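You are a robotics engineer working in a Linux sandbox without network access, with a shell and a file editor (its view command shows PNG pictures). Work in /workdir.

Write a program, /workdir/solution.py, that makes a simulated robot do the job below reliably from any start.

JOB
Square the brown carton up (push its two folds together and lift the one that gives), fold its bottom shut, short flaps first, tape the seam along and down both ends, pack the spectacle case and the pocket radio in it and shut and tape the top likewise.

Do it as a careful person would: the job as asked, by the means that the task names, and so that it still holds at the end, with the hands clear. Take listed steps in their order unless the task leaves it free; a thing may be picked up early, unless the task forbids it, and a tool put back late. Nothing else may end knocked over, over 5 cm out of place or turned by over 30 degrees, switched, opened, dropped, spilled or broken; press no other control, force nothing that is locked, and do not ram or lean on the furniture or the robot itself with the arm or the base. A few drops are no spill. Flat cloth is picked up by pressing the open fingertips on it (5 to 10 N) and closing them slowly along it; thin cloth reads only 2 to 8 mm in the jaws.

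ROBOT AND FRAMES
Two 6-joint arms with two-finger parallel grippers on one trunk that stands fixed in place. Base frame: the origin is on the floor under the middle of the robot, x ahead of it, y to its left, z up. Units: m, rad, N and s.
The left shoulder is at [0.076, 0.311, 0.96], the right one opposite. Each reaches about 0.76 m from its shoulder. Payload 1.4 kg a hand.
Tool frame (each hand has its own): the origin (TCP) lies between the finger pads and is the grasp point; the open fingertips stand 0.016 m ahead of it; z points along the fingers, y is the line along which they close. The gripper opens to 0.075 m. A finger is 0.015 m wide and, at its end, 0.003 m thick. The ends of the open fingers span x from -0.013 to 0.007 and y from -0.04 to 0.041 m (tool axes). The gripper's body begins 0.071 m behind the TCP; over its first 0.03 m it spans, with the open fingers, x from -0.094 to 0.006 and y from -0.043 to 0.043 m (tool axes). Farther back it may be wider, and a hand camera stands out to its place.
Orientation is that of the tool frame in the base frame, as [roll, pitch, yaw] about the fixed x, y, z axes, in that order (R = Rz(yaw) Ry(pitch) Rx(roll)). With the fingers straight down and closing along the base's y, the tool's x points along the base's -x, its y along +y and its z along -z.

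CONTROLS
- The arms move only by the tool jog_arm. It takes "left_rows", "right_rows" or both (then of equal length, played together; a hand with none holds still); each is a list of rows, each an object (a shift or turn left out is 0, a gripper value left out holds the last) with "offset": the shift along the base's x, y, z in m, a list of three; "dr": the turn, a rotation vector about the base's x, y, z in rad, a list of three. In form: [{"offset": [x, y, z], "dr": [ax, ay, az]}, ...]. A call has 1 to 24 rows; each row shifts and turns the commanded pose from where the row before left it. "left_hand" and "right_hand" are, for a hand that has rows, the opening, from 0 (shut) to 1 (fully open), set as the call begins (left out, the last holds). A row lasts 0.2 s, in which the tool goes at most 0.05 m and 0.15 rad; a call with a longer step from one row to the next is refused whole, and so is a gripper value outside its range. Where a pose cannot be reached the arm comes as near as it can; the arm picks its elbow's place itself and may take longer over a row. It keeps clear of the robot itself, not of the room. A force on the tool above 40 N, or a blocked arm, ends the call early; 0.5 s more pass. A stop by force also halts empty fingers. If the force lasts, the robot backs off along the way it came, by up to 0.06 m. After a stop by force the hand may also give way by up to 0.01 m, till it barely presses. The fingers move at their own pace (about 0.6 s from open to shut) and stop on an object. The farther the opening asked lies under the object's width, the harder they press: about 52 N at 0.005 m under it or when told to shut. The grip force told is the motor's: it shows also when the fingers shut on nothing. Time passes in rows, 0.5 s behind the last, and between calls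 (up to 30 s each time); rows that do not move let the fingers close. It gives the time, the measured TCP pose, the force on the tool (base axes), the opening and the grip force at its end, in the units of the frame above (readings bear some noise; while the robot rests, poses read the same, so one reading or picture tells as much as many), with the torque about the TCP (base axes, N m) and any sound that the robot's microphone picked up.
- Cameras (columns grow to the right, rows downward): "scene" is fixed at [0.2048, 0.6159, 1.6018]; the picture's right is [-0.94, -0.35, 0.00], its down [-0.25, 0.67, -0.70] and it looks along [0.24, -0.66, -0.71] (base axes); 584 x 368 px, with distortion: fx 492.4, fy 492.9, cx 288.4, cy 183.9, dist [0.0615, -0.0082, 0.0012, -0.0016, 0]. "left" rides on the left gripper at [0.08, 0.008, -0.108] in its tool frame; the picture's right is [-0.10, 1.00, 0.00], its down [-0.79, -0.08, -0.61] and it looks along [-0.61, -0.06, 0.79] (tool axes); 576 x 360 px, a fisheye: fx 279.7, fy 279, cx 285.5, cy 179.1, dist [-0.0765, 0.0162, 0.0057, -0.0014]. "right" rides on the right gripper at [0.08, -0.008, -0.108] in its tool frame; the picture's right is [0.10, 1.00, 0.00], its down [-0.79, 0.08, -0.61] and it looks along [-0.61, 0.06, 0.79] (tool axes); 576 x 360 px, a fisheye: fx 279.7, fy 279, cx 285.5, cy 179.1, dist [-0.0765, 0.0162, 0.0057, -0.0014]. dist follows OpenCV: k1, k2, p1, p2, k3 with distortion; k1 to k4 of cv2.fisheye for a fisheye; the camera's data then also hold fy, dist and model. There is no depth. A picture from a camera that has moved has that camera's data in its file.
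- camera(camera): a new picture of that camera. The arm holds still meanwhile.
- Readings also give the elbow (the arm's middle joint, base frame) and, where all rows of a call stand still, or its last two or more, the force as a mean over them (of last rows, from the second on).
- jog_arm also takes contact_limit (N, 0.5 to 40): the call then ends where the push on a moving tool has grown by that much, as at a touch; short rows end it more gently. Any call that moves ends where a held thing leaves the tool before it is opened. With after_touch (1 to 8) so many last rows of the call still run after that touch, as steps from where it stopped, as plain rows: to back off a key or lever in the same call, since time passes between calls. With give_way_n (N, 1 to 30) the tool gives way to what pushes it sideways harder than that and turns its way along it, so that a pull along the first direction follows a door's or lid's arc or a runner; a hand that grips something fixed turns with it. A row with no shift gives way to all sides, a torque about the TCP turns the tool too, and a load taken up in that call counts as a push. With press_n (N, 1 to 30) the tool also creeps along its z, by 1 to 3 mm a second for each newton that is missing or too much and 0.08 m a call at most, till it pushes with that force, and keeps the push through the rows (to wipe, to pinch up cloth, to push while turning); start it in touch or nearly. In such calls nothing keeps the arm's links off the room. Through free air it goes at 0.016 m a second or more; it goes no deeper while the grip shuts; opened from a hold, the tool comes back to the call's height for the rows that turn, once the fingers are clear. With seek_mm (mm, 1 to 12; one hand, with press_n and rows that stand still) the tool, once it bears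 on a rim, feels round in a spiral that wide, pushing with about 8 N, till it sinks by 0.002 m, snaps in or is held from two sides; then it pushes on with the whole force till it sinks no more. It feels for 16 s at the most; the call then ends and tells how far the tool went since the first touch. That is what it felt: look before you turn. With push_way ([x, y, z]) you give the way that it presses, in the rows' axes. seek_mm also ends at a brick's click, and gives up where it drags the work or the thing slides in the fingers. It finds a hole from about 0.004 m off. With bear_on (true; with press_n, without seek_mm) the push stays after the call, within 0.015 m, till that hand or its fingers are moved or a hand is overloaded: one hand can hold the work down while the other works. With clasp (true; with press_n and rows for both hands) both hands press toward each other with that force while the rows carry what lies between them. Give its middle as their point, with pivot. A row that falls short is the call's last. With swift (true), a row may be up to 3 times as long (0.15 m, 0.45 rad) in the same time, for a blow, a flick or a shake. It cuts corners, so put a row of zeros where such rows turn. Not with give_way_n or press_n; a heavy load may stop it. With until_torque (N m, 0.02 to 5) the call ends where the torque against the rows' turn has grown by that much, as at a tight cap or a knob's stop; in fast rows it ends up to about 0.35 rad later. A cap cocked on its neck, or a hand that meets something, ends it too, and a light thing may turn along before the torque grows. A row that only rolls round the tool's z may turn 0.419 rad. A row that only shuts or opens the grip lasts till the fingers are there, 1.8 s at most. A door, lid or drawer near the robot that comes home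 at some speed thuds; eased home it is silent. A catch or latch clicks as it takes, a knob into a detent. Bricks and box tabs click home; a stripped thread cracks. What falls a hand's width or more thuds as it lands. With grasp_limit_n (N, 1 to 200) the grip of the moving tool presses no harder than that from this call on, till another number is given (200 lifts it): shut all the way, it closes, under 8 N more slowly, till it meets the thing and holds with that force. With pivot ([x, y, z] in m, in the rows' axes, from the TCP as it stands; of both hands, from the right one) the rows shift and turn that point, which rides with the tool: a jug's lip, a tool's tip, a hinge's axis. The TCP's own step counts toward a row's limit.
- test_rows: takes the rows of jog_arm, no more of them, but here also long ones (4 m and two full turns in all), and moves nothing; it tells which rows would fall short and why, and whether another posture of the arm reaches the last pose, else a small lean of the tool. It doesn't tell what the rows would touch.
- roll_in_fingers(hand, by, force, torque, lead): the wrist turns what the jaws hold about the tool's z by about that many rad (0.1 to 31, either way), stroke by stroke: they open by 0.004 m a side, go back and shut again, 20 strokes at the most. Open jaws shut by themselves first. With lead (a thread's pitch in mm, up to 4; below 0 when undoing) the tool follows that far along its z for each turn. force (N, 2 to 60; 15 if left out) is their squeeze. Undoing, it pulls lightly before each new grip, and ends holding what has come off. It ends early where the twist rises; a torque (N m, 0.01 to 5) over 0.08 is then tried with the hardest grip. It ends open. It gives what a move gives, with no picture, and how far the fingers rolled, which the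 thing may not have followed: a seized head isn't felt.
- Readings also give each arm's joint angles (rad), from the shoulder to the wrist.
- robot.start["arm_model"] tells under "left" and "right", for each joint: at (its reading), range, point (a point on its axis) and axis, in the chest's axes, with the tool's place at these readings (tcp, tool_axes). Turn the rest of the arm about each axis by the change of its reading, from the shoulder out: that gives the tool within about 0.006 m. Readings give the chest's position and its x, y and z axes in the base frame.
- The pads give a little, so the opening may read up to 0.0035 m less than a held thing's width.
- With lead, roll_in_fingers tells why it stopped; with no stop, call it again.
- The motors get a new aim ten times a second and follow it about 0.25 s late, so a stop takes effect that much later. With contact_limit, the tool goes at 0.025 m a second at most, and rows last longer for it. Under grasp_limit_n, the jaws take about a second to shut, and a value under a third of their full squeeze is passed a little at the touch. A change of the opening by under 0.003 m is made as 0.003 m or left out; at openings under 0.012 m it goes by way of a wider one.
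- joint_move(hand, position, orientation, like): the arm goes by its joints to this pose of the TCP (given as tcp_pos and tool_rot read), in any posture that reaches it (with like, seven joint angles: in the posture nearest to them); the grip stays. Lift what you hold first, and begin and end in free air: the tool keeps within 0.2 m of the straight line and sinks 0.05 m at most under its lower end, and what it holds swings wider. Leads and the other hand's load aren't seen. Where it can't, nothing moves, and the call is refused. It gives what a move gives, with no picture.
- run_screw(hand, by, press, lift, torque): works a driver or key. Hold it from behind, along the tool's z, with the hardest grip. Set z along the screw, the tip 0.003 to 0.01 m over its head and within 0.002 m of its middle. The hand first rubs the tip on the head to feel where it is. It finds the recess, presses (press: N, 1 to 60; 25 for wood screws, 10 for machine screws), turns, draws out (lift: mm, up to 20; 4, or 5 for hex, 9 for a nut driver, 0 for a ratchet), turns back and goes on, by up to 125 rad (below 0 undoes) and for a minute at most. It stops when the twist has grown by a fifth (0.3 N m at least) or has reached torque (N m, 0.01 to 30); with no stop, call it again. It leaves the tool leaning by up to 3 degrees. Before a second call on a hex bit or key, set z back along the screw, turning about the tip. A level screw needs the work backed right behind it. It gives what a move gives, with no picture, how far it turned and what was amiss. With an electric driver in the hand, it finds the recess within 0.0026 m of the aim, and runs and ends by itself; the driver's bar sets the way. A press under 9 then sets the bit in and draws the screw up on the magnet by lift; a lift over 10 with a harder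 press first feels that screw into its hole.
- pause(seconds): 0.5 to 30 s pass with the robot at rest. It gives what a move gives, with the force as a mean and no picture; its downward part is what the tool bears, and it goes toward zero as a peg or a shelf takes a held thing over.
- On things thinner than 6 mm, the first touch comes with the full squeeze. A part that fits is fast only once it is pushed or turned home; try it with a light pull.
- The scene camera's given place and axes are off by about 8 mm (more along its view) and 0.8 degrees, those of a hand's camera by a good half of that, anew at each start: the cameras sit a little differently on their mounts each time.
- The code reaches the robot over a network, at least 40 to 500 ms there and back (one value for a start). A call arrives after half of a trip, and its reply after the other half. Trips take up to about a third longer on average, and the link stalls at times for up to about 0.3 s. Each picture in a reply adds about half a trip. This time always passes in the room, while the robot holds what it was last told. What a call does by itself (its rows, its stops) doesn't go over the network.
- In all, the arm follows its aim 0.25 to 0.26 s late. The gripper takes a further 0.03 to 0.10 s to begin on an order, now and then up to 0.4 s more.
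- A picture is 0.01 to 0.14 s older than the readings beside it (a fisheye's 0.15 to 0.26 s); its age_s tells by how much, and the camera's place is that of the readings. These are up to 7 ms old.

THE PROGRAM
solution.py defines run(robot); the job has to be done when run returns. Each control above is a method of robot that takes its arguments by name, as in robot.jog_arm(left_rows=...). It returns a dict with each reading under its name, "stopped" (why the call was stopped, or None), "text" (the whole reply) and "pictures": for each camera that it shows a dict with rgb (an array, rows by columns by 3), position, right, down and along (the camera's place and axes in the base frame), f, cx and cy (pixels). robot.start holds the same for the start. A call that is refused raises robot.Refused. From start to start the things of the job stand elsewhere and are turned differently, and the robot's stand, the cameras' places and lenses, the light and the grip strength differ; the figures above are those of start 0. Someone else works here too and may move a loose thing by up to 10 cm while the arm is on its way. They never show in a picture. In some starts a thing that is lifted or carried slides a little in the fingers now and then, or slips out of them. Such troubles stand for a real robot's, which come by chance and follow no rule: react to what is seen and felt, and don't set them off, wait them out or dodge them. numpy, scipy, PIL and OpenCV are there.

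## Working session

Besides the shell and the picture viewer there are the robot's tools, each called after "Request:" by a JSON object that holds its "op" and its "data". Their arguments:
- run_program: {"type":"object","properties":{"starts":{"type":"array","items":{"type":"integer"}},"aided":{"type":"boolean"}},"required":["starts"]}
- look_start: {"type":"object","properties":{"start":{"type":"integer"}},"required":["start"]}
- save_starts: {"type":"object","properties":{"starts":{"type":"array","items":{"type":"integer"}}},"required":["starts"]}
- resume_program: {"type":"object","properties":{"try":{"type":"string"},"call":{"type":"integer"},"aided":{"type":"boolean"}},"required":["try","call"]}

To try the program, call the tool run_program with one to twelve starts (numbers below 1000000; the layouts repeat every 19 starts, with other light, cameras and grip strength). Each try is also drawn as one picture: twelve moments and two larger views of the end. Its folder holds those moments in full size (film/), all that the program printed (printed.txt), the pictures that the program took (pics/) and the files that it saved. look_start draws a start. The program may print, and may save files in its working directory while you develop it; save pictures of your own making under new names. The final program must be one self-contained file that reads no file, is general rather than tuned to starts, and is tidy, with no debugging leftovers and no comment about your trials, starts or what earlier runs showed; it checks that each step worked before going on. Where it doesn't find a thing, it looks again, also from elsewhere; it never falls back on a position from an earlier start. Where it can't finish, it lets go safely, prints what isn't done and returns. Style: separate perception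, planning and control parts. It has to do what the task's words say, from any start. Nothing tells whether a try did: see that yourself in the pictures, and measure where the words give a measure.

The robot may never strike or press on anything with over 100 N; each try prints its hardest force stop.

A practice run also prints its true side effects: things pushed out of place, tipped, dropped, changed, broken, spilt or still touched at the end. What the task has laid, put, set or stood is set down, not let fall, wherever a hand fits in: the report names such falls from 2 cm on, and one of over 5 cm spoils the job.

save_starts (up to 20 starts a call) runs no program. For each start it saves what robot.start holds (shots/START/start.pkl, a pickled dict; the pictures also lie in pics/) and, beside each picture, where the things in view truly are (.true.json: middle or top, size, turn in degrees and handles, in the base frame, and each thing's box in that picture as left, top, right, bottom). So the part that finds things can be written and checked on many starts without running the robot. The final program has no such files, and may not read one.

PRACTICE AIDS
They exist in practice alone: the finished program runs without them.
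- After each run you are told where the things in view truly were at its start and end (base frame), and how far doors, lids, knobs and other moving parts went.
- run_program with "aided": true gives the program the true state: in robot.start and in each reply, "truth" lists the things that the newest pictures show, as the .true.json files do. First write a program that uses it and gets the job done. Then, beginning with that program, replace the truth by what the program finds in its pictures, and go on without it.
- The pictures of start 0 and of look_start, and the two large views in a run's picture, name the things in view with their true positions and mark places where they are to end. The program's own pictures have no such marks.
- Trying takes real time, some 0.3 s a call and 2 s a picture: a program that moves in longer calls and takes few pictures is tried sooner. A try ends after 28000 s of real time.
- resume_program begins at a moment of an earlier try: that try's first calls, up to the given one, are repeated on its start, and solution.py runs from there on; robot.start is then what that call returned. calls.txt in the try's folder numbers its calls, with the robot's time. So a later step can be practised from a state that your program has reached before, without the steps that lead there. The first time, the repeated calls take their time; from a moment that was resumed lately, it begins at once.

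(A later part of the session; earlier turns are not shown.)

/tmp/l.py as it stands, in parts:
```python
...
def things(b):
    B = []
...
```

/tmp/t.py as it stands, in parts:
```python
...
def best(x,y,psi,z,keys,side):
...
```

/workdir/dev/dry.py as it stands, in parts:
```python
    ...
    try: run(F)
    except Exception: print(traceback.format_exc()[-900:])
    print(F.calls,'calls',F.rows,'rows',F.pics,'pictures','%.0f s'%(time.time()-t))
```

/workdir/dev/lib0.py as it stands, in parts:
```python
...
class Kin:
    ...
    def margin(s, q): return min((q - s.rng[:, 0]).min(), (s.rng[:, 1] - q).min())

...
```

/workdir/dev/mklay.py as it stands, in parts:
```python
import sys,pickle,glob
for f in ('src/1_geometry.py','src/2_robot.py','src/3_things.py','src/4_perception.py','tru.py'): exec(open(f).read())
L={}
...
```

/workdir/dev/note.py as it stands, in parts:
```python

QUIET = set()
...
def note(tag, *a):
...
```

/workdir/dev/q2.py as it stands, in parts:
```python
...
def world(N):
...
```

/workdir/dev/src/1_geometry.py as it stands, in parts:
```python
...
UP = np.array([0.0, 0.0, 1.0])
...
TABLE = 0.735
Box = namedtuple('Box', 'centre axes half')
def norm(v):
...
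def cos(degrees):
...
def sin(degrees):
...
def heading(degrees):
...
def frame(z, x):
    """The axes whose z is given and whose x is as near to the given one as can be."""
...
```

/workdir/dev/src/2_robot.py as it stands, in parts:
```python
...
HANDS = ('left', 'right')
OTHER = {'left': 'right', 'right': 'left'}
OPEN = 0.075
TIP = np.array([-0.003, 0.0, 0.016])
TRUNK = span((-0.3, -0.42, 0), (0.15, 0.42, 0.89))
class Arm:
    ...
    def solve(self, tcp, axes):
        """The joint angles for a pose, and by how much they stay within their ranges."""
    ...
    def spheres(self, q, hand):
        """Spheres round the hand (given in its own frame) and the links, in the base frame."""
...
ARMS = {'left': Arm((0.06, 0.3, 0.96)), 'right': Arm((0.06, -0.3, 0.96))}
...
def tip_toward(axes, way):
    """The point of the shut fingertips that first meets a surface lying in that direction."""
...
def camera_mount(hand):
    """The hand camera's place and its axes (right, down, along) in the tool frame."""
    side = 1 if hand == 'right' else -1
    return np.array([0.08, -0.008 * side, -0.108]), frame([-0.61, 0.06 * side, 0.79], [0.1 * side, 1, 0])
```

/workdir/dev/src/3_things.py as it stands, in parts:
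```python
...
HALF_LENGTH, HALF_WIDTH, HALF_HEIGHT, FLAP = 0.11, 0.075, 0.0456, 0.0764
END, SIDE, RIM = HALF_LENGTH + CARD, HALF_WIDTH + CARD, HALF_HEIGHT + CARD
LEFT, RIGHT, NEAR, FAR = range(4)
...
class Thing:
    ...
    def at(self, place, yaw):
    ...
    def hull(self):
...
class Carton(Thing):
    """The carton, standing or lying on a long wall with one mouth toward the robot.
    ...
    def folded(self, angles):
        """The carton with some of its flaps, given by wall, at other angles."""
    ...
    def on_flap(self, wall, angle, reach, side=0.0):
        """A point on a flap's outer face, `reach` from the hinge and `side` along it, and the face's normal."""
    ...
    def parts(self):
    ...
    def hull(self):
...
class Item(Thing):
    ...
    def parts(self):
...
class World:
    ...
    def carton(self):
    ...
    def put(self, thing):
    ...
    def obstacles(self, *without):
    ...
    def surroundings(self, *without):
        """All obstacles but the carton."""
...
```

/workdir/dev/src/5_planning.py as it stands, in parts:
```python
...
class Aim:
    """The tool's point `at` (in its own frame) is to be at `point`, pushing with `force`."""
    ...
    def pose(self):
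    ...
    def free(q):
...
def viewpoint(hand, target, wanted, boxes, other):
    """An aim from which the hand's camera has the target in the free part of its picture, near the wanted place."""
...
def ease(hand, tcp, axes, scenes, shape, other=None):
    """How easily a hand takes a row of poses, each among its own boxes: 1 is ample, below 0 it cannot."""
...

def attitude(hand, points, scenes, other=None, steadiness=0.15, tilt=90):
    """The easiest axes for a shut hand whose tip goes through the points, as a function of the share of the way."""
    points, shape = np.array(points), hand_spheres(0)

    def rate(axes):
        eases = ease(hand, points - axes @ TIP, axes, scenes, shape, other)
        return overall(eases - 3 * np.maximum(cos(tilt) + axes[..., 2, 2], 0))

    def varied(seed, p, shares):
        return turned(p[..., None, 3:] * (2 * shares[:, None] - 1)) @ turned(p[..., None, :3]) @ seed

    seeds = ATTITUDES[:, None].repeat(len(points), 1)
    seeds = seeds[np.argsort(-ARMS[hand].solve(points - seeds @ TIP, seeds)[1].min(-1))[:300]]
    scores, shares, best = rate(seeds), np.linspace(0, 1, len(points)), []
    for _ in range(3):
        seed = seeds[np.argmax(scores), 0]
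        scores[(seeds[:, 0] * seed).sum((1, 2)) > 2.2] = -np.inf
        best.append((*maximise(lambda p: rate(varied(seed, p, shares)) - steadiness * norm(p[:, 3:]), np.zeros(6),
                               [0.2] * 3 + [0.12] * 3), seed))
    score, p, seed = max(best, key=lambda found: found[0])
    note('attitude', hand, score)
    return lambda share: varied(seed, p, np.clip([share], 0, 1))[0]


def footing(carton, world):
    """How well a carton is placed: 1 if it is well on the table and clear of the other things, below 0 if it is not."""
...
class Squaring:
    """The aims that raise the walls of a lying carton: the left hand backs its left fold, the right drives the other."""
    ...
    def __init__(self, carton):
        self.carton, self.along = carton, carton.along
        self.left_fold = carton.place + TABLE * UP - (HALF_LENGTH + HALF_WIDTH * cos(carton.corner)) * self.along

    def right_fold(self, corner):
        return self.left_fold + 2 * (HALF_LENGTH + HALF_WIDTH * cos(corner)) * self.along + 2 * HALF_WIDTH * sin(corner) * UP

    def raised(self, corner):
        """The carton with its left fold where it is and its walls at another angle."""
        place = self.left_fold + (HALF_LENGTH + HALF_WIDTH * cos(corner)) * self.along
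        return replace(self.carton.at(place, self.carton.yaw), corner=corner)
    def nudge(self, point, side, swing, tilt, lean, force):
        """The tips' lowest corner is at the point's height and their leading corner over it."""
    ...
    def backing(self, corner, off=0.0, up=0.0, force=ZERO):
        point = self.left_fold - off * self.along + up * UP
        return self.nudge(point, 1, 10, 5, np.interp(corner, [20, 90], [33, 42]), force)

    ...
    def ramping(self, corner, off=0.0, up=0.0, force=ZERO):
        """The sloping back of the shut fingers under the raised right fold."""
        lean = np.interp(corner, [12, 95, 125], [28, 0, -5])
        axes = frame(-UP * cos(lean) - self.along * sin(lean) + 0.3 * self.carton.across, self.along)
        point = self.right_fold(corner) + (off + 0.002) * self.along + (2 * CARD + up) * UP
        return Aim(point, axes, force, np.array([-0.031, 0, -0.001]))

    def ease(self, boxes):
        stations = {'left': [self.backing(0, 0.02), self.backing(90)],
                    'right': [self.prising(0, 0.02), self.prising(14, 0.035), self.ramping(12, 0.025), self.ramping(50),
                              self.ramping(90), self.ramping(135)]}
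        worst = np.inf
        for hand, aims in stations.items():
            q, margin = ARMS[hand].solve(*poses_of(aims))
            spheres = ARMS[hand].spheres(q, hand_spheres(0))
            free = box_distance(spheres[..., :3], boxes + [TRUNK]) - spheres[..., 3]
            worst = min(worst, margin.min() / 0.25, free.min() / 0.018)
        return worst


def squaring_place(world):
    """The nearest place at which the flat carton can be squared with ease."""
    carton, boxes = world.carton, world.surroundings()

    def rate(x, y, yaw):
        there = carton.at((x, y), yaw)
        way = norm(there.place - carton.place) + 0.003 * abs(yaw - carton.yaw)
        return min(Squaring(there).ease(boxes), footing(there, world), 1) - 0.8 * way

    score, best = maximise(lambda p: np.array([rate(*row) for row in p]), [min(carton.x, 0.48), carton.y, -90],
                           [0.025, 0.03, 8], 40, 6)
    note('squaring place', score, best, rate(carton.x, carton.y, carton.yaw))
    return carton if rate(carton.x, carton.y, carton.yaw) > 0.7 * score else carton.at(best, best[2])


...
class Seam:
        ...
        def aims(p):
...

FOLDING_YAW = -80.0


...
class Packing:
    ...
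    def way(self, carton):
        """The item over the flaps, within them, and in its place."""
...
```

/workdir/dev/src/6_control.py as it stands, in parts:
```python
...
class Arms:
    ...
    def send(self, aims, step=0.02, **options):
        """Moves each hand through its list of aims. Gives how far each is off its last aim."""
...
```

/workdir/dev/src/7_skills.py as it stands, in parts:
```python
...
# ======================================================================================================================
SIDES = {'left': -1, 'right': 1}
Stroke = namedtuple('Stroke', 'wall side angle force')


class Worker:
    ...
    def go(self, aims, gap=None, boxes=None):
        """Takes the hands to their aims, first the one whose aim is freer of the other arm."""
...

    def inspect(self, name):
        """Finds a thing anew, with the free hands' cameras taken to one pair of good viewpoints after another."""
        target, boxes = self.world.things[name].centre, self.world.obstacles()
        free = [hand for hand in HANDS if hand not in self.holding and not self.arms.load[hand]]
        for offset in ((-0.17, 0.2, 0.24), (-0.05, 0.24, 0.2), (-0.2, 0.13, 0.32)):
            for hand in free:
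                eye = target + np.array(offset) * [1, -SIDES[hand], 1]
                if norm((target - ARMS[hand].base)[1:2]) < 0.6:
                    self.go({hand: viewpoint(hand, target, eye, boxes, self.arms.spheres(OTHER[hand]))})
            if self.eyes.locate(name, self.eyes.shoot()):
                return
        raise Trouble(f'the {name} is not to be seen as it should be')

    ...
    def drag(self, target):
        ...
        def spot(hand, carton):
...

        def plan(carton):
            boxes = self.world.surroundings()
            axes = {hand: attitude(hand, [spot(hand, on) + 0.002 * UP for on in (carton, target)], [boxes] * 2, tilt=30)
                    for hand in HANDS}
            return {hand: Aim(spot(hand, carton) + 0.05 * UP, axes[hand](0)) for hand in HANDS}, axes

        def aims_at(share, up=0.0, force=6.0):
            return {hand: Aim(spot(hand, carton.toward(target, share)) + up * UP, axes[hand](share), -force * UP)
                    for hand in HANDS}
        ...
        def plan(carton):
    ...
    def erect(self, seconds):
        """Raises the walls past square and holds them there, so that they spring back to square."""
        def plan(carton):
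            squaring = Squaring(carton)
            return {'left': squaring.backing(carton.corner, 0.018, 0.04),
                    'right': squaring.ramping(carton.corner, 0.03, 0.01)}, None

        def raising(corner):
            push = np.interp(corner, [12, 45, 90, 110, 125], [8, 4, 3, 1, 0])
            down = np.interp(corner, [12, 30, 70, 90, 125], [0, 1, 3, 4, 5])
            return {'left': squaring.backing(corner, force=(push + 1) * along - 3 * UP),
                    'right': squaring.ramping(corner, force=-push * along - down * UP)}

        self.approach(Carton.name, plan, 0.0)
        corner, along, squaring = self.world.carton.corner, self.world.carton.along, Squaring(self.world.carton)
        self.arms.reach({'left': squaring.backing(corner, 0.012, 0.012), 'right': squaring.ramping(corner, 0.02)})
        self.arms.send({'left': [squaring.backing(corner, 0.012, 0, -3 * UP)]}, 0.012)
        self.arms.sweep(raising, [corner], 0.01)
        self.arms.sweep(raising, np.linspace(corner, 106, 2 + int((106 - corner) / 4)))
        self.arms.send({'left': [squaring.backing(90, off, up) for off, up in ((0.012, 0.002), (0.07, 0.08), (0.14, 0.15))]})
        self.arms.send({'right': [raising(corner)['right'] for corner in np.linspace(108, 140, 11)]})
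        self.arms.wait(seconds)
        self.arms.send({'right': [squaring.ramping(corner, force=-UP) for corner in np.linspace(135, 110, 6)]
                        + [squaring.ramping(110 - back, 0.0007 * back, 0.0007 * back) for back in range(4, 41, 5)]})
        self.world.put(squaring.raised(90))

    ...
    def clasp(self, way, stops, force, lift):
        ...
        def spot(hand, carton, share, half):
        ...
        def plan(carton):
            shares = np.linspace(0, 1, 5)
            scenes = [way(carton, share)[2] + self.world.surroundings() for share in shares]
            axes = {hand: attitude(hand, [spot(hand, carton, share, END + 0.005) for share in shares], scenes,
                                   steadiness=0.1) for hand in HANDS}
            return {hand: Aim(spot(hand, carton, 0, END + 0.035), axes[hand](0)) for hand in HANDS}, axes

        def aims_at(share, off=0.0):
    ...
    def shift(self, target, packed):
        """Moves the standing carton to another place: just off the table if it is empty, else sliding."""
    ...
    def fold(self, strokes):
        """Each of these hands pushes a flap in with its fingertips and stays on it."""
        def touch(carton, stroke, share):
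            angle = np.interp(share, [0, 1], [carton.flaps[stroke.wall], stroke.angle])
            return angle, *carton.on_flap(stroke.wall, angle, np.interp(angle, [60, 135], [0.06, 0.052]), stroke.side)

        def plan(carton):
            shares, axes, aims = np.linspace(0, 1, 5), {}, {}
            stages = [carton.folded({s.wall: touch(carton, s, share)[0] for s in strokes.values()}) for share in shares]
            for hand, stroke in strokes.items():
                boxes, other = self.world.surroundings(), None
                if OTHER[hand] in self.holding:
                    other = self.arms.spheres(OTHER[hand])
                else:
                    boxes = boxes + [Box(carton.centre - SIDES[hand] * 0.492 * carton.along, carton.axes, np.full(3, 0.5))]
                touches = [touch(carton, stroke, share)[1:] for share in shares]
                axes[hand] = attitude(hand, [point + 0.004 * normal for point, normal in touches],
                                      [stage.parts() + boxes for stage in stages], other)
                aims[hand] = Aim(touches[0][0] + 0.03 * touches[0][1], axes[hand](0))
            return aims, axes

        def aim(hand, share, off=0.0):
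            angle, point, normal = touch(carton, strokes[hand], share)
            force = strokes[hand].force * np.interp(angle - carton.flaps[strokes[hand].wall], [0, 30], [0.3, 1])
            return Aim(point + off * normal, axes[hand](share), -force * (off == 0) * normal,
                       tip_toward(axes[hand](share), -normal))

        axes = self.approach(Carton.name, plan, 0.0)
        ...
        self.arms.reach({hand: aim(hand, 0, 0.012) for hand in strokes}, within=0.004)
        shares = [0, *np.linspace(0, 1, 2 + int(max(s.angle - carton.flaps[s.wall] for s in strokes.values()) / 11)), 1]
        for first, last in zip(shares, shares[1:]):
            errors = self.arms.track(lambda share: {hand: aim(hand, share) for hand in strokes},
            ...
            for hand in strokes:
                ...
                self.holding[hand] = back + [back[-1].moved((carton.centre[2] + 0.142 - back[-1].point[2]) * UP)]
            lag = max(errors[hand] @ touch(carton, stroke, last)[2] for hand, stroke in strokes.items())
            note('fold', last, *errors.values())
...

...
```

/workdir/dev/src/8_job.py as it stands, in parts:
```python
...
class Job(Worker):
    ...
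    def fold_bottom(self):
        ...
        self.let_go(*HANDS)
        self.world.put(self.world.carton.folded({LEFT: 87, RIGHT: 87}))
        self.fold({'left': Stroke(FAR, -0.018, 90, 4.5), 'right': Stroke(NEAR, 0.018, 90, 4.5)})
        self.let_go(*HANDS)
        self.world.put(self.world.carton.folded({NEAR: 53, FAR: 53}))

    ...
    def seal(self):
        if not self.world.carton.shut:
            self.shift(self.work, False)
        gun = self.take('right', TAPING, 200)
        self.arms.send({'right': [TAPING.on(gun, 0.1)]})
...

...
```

```bash
cd /workdir/dev/src; python - <<'EOF'
s=open('5_planning.py').read()
s=s.replace('''        self.left_fold = carton.place + TABLE * UP - (HALF_LENGTH + HALF_WIDTH * cos(carton.corner)) * self.along
''','''        self.left_fold = carton.place + TABLE * UP - (HALF_LENGTH + HALF_WIDTH * cos(carton.corner)) * self.along
        for self.left_swing in (10, -8, -18):
            if ARMS['left'].solve(*self.backing(0).pose())[1] > 0.4:
                break
        for self.right_swing in (0, 10, 20, 30):
            if ARMS['right'].solve(*self.ramping(12, 0.03).pose())[1] > 0.25:
                break
''')
s=s.replace("self.nudge(point, 1, 10, 5, np.interp(corner, [20, 90], [33, 42]), force)","self.nudge(point, 1, self.left_swing, 5, np.interp(corner, [20, 90], [33, 42]), force)")
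s=s.replace('''        lean = np.interp(corner, [12, 95, 125], [28, 0, -5])
        axes = frame(-UP * cos(lean) - self.along * sin(lean) + 0.3 * self.carton.across, self.along)
''','''        lean, back = np.interp(corner, [12, 95, 125], [28, 0, -5]), heading(self.carton.yaw - self.right_swing)
        axes = frame(-UP * cos(lean) - back * sin(lean) + (0.3 + self.right_swing / 150) * self.carton.across, back)
''')
s=s.replace("worst = min(worst, margin.min() / 0.25, free.min() / 0.018)\n        return worst","worst = min(worst, margin.min() / 0.25, free.min() / 0.015)\n        return min(worst, 1) + (self.left_swing - self.right_swing) / 300")
s=s.replace("return min(Squaring(there).ease(boxes), footing(there, world), 1) - 0.8 * way","return min(Squaring(there).ease(boxes), footing(there, world)) - 0.8 * way")
s=s.replace("note('squaring place', score, best, rate(carton.x, carton.y, carton.yaw))","note('squaring place', score, best, rate(carton.x, carton.y, carton.yaw), Squaring(carton.at(best, best[2])).left_swing, Squaring(carton.at(best, best[2])).right_swing)")
s=s.replace("carton if rate(carton.x, carton.y, carton.yaw) > 0.7 * score else","carton if rate(carton.x, carton.y, carton.yaw) > score - 0.3 else")
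open('5_planning.py','w').write(s)
s=open('7_skills.py').read()
s=s.replace('''        self.arms.send({'left': [squaring.backing(90, off, up) for off, up in ((0.012, 0.002), (0.07, 0.08), (0.14, 0.15))]})
''','''        self.arms.send({'left': [squaring.backing(90, 0.012, 0.002), squaring.backing(90, 0.035, 0.035)]})
        self.world.put(squaring.raised(106))
        self.go({'left': self.lookout('left', squaring.raised(135), (-0.15, 0.26, 0.24))},
                boxes=self.world.surroundings() + self.world.carton.parts())
''')
s=s.replace('''    def inspect(self, name):
        """Finds a thing anew, with the free hands' cameras taken to one pair of good viewpoints after another."""
        target, boxes = self.world.things[name].centre, self.world.obstacles()
''','''    def lookout(self, hand, thing, offset):
        """An aim from which the hand's camera sees a thing; the offset is ahead, outward and up from it."""
        eye = thing.centre + np.multiply(offset, [1, -SIDES[hand], 1])
        return viewpoint(hand, thing.centre, eye, self.world.obstacles() + thing.hull(), self.arms.spheres(OTHER[hand]))

    def inspect(self, name):
        """Finds a thing anew, with the free hands' cameras taken to one pair of good viewpoints after another."""
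        thing = self.world.things[name]
''')
s=s.replace('''                eye = target + np.array(offset) * [1, -SIDES[hand], 1]
                if norm((target - ARMS[hand].base)[1:2]) < 0.6:
                    self.go({hand: viewpoint(hand, target, eye, boxes, self.arms.spheres(OTHER[hand]))})
''','''                if abs(thing.y - ARMS[hand].base[1]) < 0.65:
                    self.go({hand: self.lookout(hand, thing, offset)})
''')
s=s.replace('''            shares, axes, aims = np.linspace(0, 1, 5), {}, {}
''','''            shares, axes, aims = np.linspace(-0.25, 1, 6), {}, {}
''')
s=s.replace('''                touches = [touch(carton, stroke, share)[1:] for share in shares]
                axes[hand] = attitude(hand, [point + 0.004 * normal for point, normal in touches],
                                      [stage.parts() + boxes for stage in stages], other)
                aims[hand] = Aim(touches[0][0] + 0.03 * touches[0][1], axes[hand](0))
''','''                touches = [touch(carton, stroke, share)[1:] for share in shares]
                points = [point + off * normal for (point, normal), off in zip(touches, [0.025] + 5 * [0.004])]
                axes[hand] = attitude(hand, points, shares, [stage.parts() + boxes for stage in stages], other)
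                aims[hand] = Aim(points[0], axes[hand](0))
''')
s=s.replace('''            axes = {hand: attitude(hand, [spot(hand, on) + 0.002 * UP for on in (carton, target)], [boxes] * 2, tilt=30)
                    for hand in HANDS}
''','''            axes = {hand: attitude(hand, [spot(hand, carton) + 0.05 * UP, spot(hand, carton), spot(hand, target)],
                                   [0, 0, 1], [boxes] * 3, tilt=30) for hand in HANDS}
''')
s=s.replace('''            shares = np.linspace(0, 1, 5)
            scenes = [way(carton, share)[2] + self.world.surroundings() for share in shares]
            axes = {hand: attitude(hand, [spot(hand, carton, share, END + 0.005) for share in shares], scenes,
                                   steadiness=0.1) for hand in HANDS}
            return {hand: Aim(spot(hand, carton, 0, END + 0.035), axes[hand](0)) for hand in HANDS}, axes
''','''            shares, offs = (0, 0, 0.35, 0.7, 1, 1), (0.035, 0.005, 0.005, 0.005, 0.005, 0.035)
            scenes = [way(carton, share)[2] + self.world.surroundings() for share in shares]
            points = {hand: [spot(hand, carton, share, END + off) for share, off in zip(shares, offs)] for hand in HANDS}
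            axes = {hand: attitude(hand, points[hand], shares, scenes) for hand in HANDS}
            return {hand: Aim(points[hand][0], axes[hand](0)) for hand in HANDS}, axes
''')
open('7_skills.py','w').write(s)
s=open('5_planning.py').read()
s=s.replace("def attitude(hand, points, scenes, other=None, steadiness=0.15, tilt=90):","def attitude(hand, points, shares, scenes, other=None, tilt=90):")
s=s.replace("(2 * shares[:, None] - 1))","(2 * np.clip(shares, 0, 1)[:, None] - 1))").replace("varied(seed, p, np.clip([share], 0, 1))[0]","varied(seed, p, [share])[0]")
s=s.replace("    scores, shares, best = rate(seeds), np.linspace(0, 1, len(points)), []","    scores, best = rate(seeds), []").replace("- steadiness * norm(p[:, 3:])","- 0.15 * norm(p[:, 3:])")
open('5_planning.py','w').write(s)
s=open('8_job.py').read()
s=s.replace('''        self.world.put(self.world.carton.folded({LEFT: 87, RIGHT: 87}))
''','''        self.world.put(self.world.carton.folded({LEFT: 87, RIGHT: 87}))
        self.shift(self.work, False)
''').replace("        if not self.world.carton.shut:\n            self.shift(self.work, False)\n","")
open('8_job.py','w').write(s)
EOF
cd ..; sed -i "s/except Exception: print(traceback.format_exc()\[-900:\])/except Exception as e: print('FAIL',repr(e),[f.name+':%d'%f.lineno for f in traceback.extract_tb(e.__traceback__)[2:]])/" dry.py
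cat > dry.sh <<'EOF'
#!/bin/bash
cd /workdir/dev; a=(); b=(); i=0; for s in "$@"; do if ((i++%2)); then b+=($s); else a+=($s); fi; done
export OMP_NUM_THREADS=1 OPENBLAS_NUM_THREADS=1
python dry.py ${a[@]} > /tmp/d1.txt 2>&1 & python dry.py ${b[@]} > /tmp/d2.txt 2>&1; wait
cat /tmp/d1.txt /tmp/d2.txt | sed 's/attitude left /L/; s/attitude right /R/; s/ place//; s/^ *//' | grep -v '^[LR]1\.[0-9]*$' | uniq | tr '\n' ';' | sed 's/=====/\n=====/g'; echo
EOF
chmod +x dry.sh; ./dry.sh 0 1 3 5 7 9
```

```text
===== 0;squaring 0.933 (0.481 -0.155 -93.4) -2.84 10 10;squaring 0.999 (0.481 -0.156 -93.4) 1 10 10;taping 0.979 (0.454 -0.143 -46.9);L0.587;R0.618;R-1.12;FAIL Trouble('the right hand finds no way to [ 0.39 -0.23  0.96]') ['fold_bottom:34', 'fold:266', 'approach:72', 'go:24', 'travel:115'];83 calls 704 rows 33 pictures 10 s;
===== 3;squaring 0.663 (0.435 -0.358 -97.9) -2.1 -18 30;L0.899;squaring 0.745 (0.424 -0.358 -99.9) 0.758 -18 30;taping 0.733 (0.46 -0.249 -51.1);L-0.0307;R-0.31;R0.798;L0.969;R-2;FAIL Trouble('the right hand finds no way to [ 0.39 -0.33  0.96]') ['fold_bottom:34', 'fold:266', 'approach:72', 'go:24', 'travel:115'];84 calls 757 rows 33 pictures 11 s;
===== 7;!! right margin 0.06 cmd 0.06 offset 0.000 travel go survey;squaring 0.918 (0.466 -0.27 -88.5) 0.0682 10 30;squaring 0.926 (0.457 -0.27 -88.6) 0.933 10 30;taping 0.983 (0.45 -0.137 -47.1);L0.598;R0.618;R-0.929;FAIL Trouble('the right hand finds no way to [ 0.39 -0.22  0.96]') ['fold_bottom:34', 'fold:266', 'approach:72', 'go:24', 'travel:115'];82 calls 718 rows 33 pictures 11 s;
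===== 1;squaring 0.876 (0.464 -0.273 -85.2) -1.14 10 30;squaring 0.931 (0.463 -0.274 -84.7) 0.933 10 30;taping 0.8 (0.507 -0.204 -47);L-0.034;R0.153;R0.614;R-2.92;FAIL Trouble('the right hand finds no way to [ 0.44 -0.29  0.96]') ['fold_bottom:34', 'fold:266', 'approach:72', 'go:24', 'travel:115'];82 calls 721 rows 33 pictures 10 s;
===== 5;squaring 0.967 (0.501 -0.0962 -89) 0.22 10 0;squaring 1.03 (0.5 -0.096 -89) 1.03 10 0;taping 0.896 (0.506 -0.133 -46.3);L0.583;R0.625;R0.903;R-1.84;FAIL Trouble('the right hand finds no way to [ 0.44 -0.22  0.96]') ['fold_bottom:34', 'fold:266', 'approach:72', 'go:24', 'travel:115'];82 calls 687 rows 33 pictures 10 s;
===== 9;squaring 0.977 (0.427 -0.176 -94.9) 0.451 10 10;squaring 1 (0.428 -0.176 -94.8) 1 10 10;taping 0.998 (0.44 -0.141 -46.9);L0.567;R0.624;R-0.893;FAIL Trouble('the right hand finds no way to [ 0.38 -0.23  0.96]') ['fold_bottom:34', 'fold:266', 'approach:72', 'go:24', 'travel:115'];82 calls 720 rows 33 pictures 10 s;
```

```bash
cd /workdir/dev; python - <<'EOF'
s=open('src/7_skills.py').read()
a=s.index("        def touch(carton, stroke, share):"); b=s.index("        def aim(hand, share, off=0.0):")
s=s[:a]+'''        def plan(carton):
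            axes = {}
            for hand in strokes:
                other = self.arms.spheres(OTHER[hand]) if OTHER[hand] in self.holding else None
                axes[hand] = folding_attitude(hand, carton, strokes, self.world.surroundings(), other)[0]
            return {hand: Aim(strokes[hand].touch(carton, 0, 0.025)[0], axes[hand](0)) for hand in strokes}, axes

'''+s[b:]
s=s.replace('''            angle, point, normal = touch(carton, strokes[hand], share)
            force = strokes[hand].force * np.interp(angle - carton.flaps[strokes[hand].wall], [0, 30], [0.3, 1])
            return Aim(point + off * normal, axes[hand](share), -force * (off == 0) * normal,
                       tip_toward(axes[hand](share), -normal))
''','''            point, normal = strokes[hand].touch(carton, share, off)
            force = strokes[hand].force * np.interp(share, [0, 0.25], [0.3, 1]) * (off == 0)
            return Aim(point, axes[hand](share), -force * normal, tip_toward(axes[hand](share), -normal))
''')
s=s.replace("touch(carton, stroke, last)[2]","stroke.touch(carton, last)[1]")
s=s.replace("Stroke = namedtuple('Stroke', 'wall side angle force')\n","")
s=s.replace("[boxes] * 3, tilt=30) for hand","[boxes] * 3, tilt=30)[0] for hand").replace("attitude(hand, points[hand], shares, scenes) for","attitude(hand, points[hand], shares, scenes)[0] for")
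open('src/7_skills.py','w').write(s)
s=open('src/5_planning.py').read()
s=s.replace("    return lambda share: varied(seed, p, [share])[0]\n","    return (lambda share: varied(seed, p, [share])[0]), score\n")
s=s.replace('''FOLDING_YAW = -80.0
''','''class Stroke(namedtuple('Stroke', 'wall side angle force')):
    """A fingertip's push on a flap: how far aside from its middle, to which angle and how hard."""

    def angle_at(self, carton, share):
        return np.interp(share, [0, 1], [carton.flaps[self.wall], self.angle])

    def touch(self, carton, share, off=0.0):
        """The fingertip's place at a share of the stroke, and the flap's normal."""
        angle = self.angle_at(carton, share)
        point, normal = carton.on_flap(self.wall, angle, np.interp(angle, [60, 135], [0.06, 0.052]), self.side)
        return point + off * normal, normal


def folding_attitude(hand, carton, strokes, boxes, other=None):
    """A hand's attitude for its stroke. Unless the other hand's spheres are given, it keeps to its half of the carton."""
    shares, offs = (0, 0, 0.25, 0.5, 0.75, 1), (0.025, 0.004, 0.004, 0.004, 0.004, 0.004)
    if other is None:
        boxes = boxes + [Box(carton.centre - SIDES[hand] * 0.092 * carton.along, carton.axes, np.array([0.1, 0.14, 0.4]))]
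    stages = [carton.folded({s.wall: s.angle_at(carton, share) for s in strokes.values()}) for share in shares]
    points = [strokes[hand].touch(carton, share, off)[0] for share, off in zip(shares, offs)]
    return attitude(hand, points, shares, [stage.parts() + boxes for stage in stages], other)


FOLDING_YAW = -80.0
''')
open('src/5_planning.py','w').write(s)
s=open('src/2_robot.py').read()
s=s.replace("OPEN = 0.075\n","SIDES = {'left': -1, 'right': 1}\nOPEN = 0.075\n").replace("    side = 1 if hand == 'right' else -1\n","    side = SIDES[hand]\n")
open('src/2_robot.py','w').write(s)
s=open('src/7_skills.py').read()
s=s.replace("SIDES = {'left': -1, 'right': 1}\n\n\n","")
open('src/7_skills.py','w').write(s)
EOF
cat > q4.py <<'EOF'
exec(open('q2.py').read().split("if __name__")[0]); QUIET.add('attitude')
def e(c,st): return '%5.2f/%5.2f'%tuple(folding_attitude(h,c,st,[])[1] for h in HANDS)
for x,y in eval(sys.argv[1]):
    print(x,y,'short',*[e(Carton(x,y,w,lying=False),{'left': Stroke(LEFT, 0, 146, 3), 'right': Stroke(RIGHT, 0, 146, 3)}) for w in (-100,-85,-70,-55)],
      'long',*[e(Carton(x,y,w,lying=False,flaps=(87,87,0,0)),{'left': Stroke(FAR, -.018, 90, 3), 'right': Stroke(NEAR, .018, 90, 3)}) for w in (-75,-60,-47)],
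      'top',*[e(Carton(x,y,w,lying=False,shut=True),{'left': Stroke(LEFT, 0, 146, 3), 'right': Stroke(RIGHT, -.033, 97, 3)}) for w in (-75,-60,-47)],flush=True)
EOF
export OMP_NUM_THREADS=1 OPENBLAS_NUM_THREADS=1; python q4.py "[(.45,-.14),(.40,-.14),(.5,-.14),(.45,-.08)]" > /tmp/1 & python q4.py "[(.5,-.2),(.45,-.2),(.46,-.25),(.38,-.24)]"; wait; cat /tmp/1
```

```text
0.5 -0.2 short -0.27/ 0.62  0.38/ 0.62  0.35/ 0.60  0.23/ 0.18 long  0.13/ 1.16  0.49/ 1.12  1.04/ 1.00 top  0.48/ 1.19  0.39/ 0.47  0.26/-0.23
0.45 -0.2 short  0.56/ 0.62  0.56/ 0.61  0.52/ 0.60  0.40/ 0.30 long  0.48/ 1.10  0.90/ 1.11  1.16/ 1.00 top  0.55/ 1.20  0.49/ 0.78  0.47/ 0.02
0.46 -0.25 short -0.30/ 0.62  0.26/ 0.63 -0.03/ 0.37 -0.03/-0.06 long  0.16/ 1.12  0.55/ 1.08  1.04/ 0.91 top  0.36/ 1.16  0.13/ 0.35  0.23/-0.23
0.38 -0.24 short  0.61/ 0.62  0.55/ 0.61  0.49/ 0.40  0.42/-0.16 long  0.80/ 1.04  1.00/ 1.02  1.09/ 0.79 top  0.52/ 1.15  0.49/ 0.12  0.48/-0.27
0.45 -0.14 short  0.62/ 0.61  0.59/ 0.61  0.55/ 0.62  0.51/ 0.44 long  0.55/ 1.17  1.00/ 1.13  1.27/ 1.06 top  0.57/ 1.21  0.52/ 1.11  0.49/ 0.45
0.4 -0.14 short  0.62/ 0.61  0.59/ 0.61  0.54/ 0.62  0.51/ 0.46 long  0.70/ 1.14  0.97/ 1.12  1.19/ 1.08 top  0.55/ 1.21  0.51/ 1.17  0.48/ 0.52
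0.5 -0.14 short  0.60/ 0.62  0.58/ 0.62  0.56/ 0.62  0.51/ 0.39 long  0.38/ 1.15  0.83/ 1.14  1.04/ 1.09 top  0.58/ 1.21  0.52/ 0.85  0.48/ 0.14
0.45 -0.08 short  0.63/ 0.60  0.61/ 0.61  0.54/ 0.62  0.52/ 0.61 long  0.68/ 1.16  1.00/ 1.28  1.27/ 1.14 top  0.56/ 1.20  0.52/ 1.19  0.48/ 0.74
```

```bash
cd /workdir && ls dev dev/src && wc -l dev/src/*.py
```

```text
dev:
build.sh
c1.py
c2.py
c3.py
c4.py
c5.py
c6.py
dry.py
dry.sh
e1.py
e10.py
e11.py
e12.py
e13.py
e14.py
e15.py
e16.py
e17.py
e18.py
e19.py
e2.py
e20.py
e21.py
e22.py
e23.py
e24.py
e25.py
e26.py
e27.py
e3.py
e4.py
e5.py
e6.py
e7.py
e8.py
e9.py
fake.py
lay.py
lay2.py
layouts.pkl
lib0.py
lib1.py
lib2.py
lib3.py
lib4.py
lib5.py
lib6.py
mk.sh
mklay.py
mont.py
note.py
plan.py
q1.py
q2.py
q3.py
q4.py
s1.py
s2.py
s3.py
s4.py
sim.py
simr.py
src
survey.py
t0.py
t1.py
t2.py
tru.py

dev/src:
1_geometry.py
2_robot.py
3_things.py
4_perception.py
5_planning.py
6_control.py
7_skills.py
8_job.py
  142 dev/src/1_geometry.py
  104 dev/src/2_robot.py
  283 dev/src/3_things.py
  304 dev/src/4_perception.py
  400 dev/src/5_planning.py
  188 dev/src/6_control.py
  369 dev/src/7_skills.py
   82 dev/src/8_job.py
 1872 total
```

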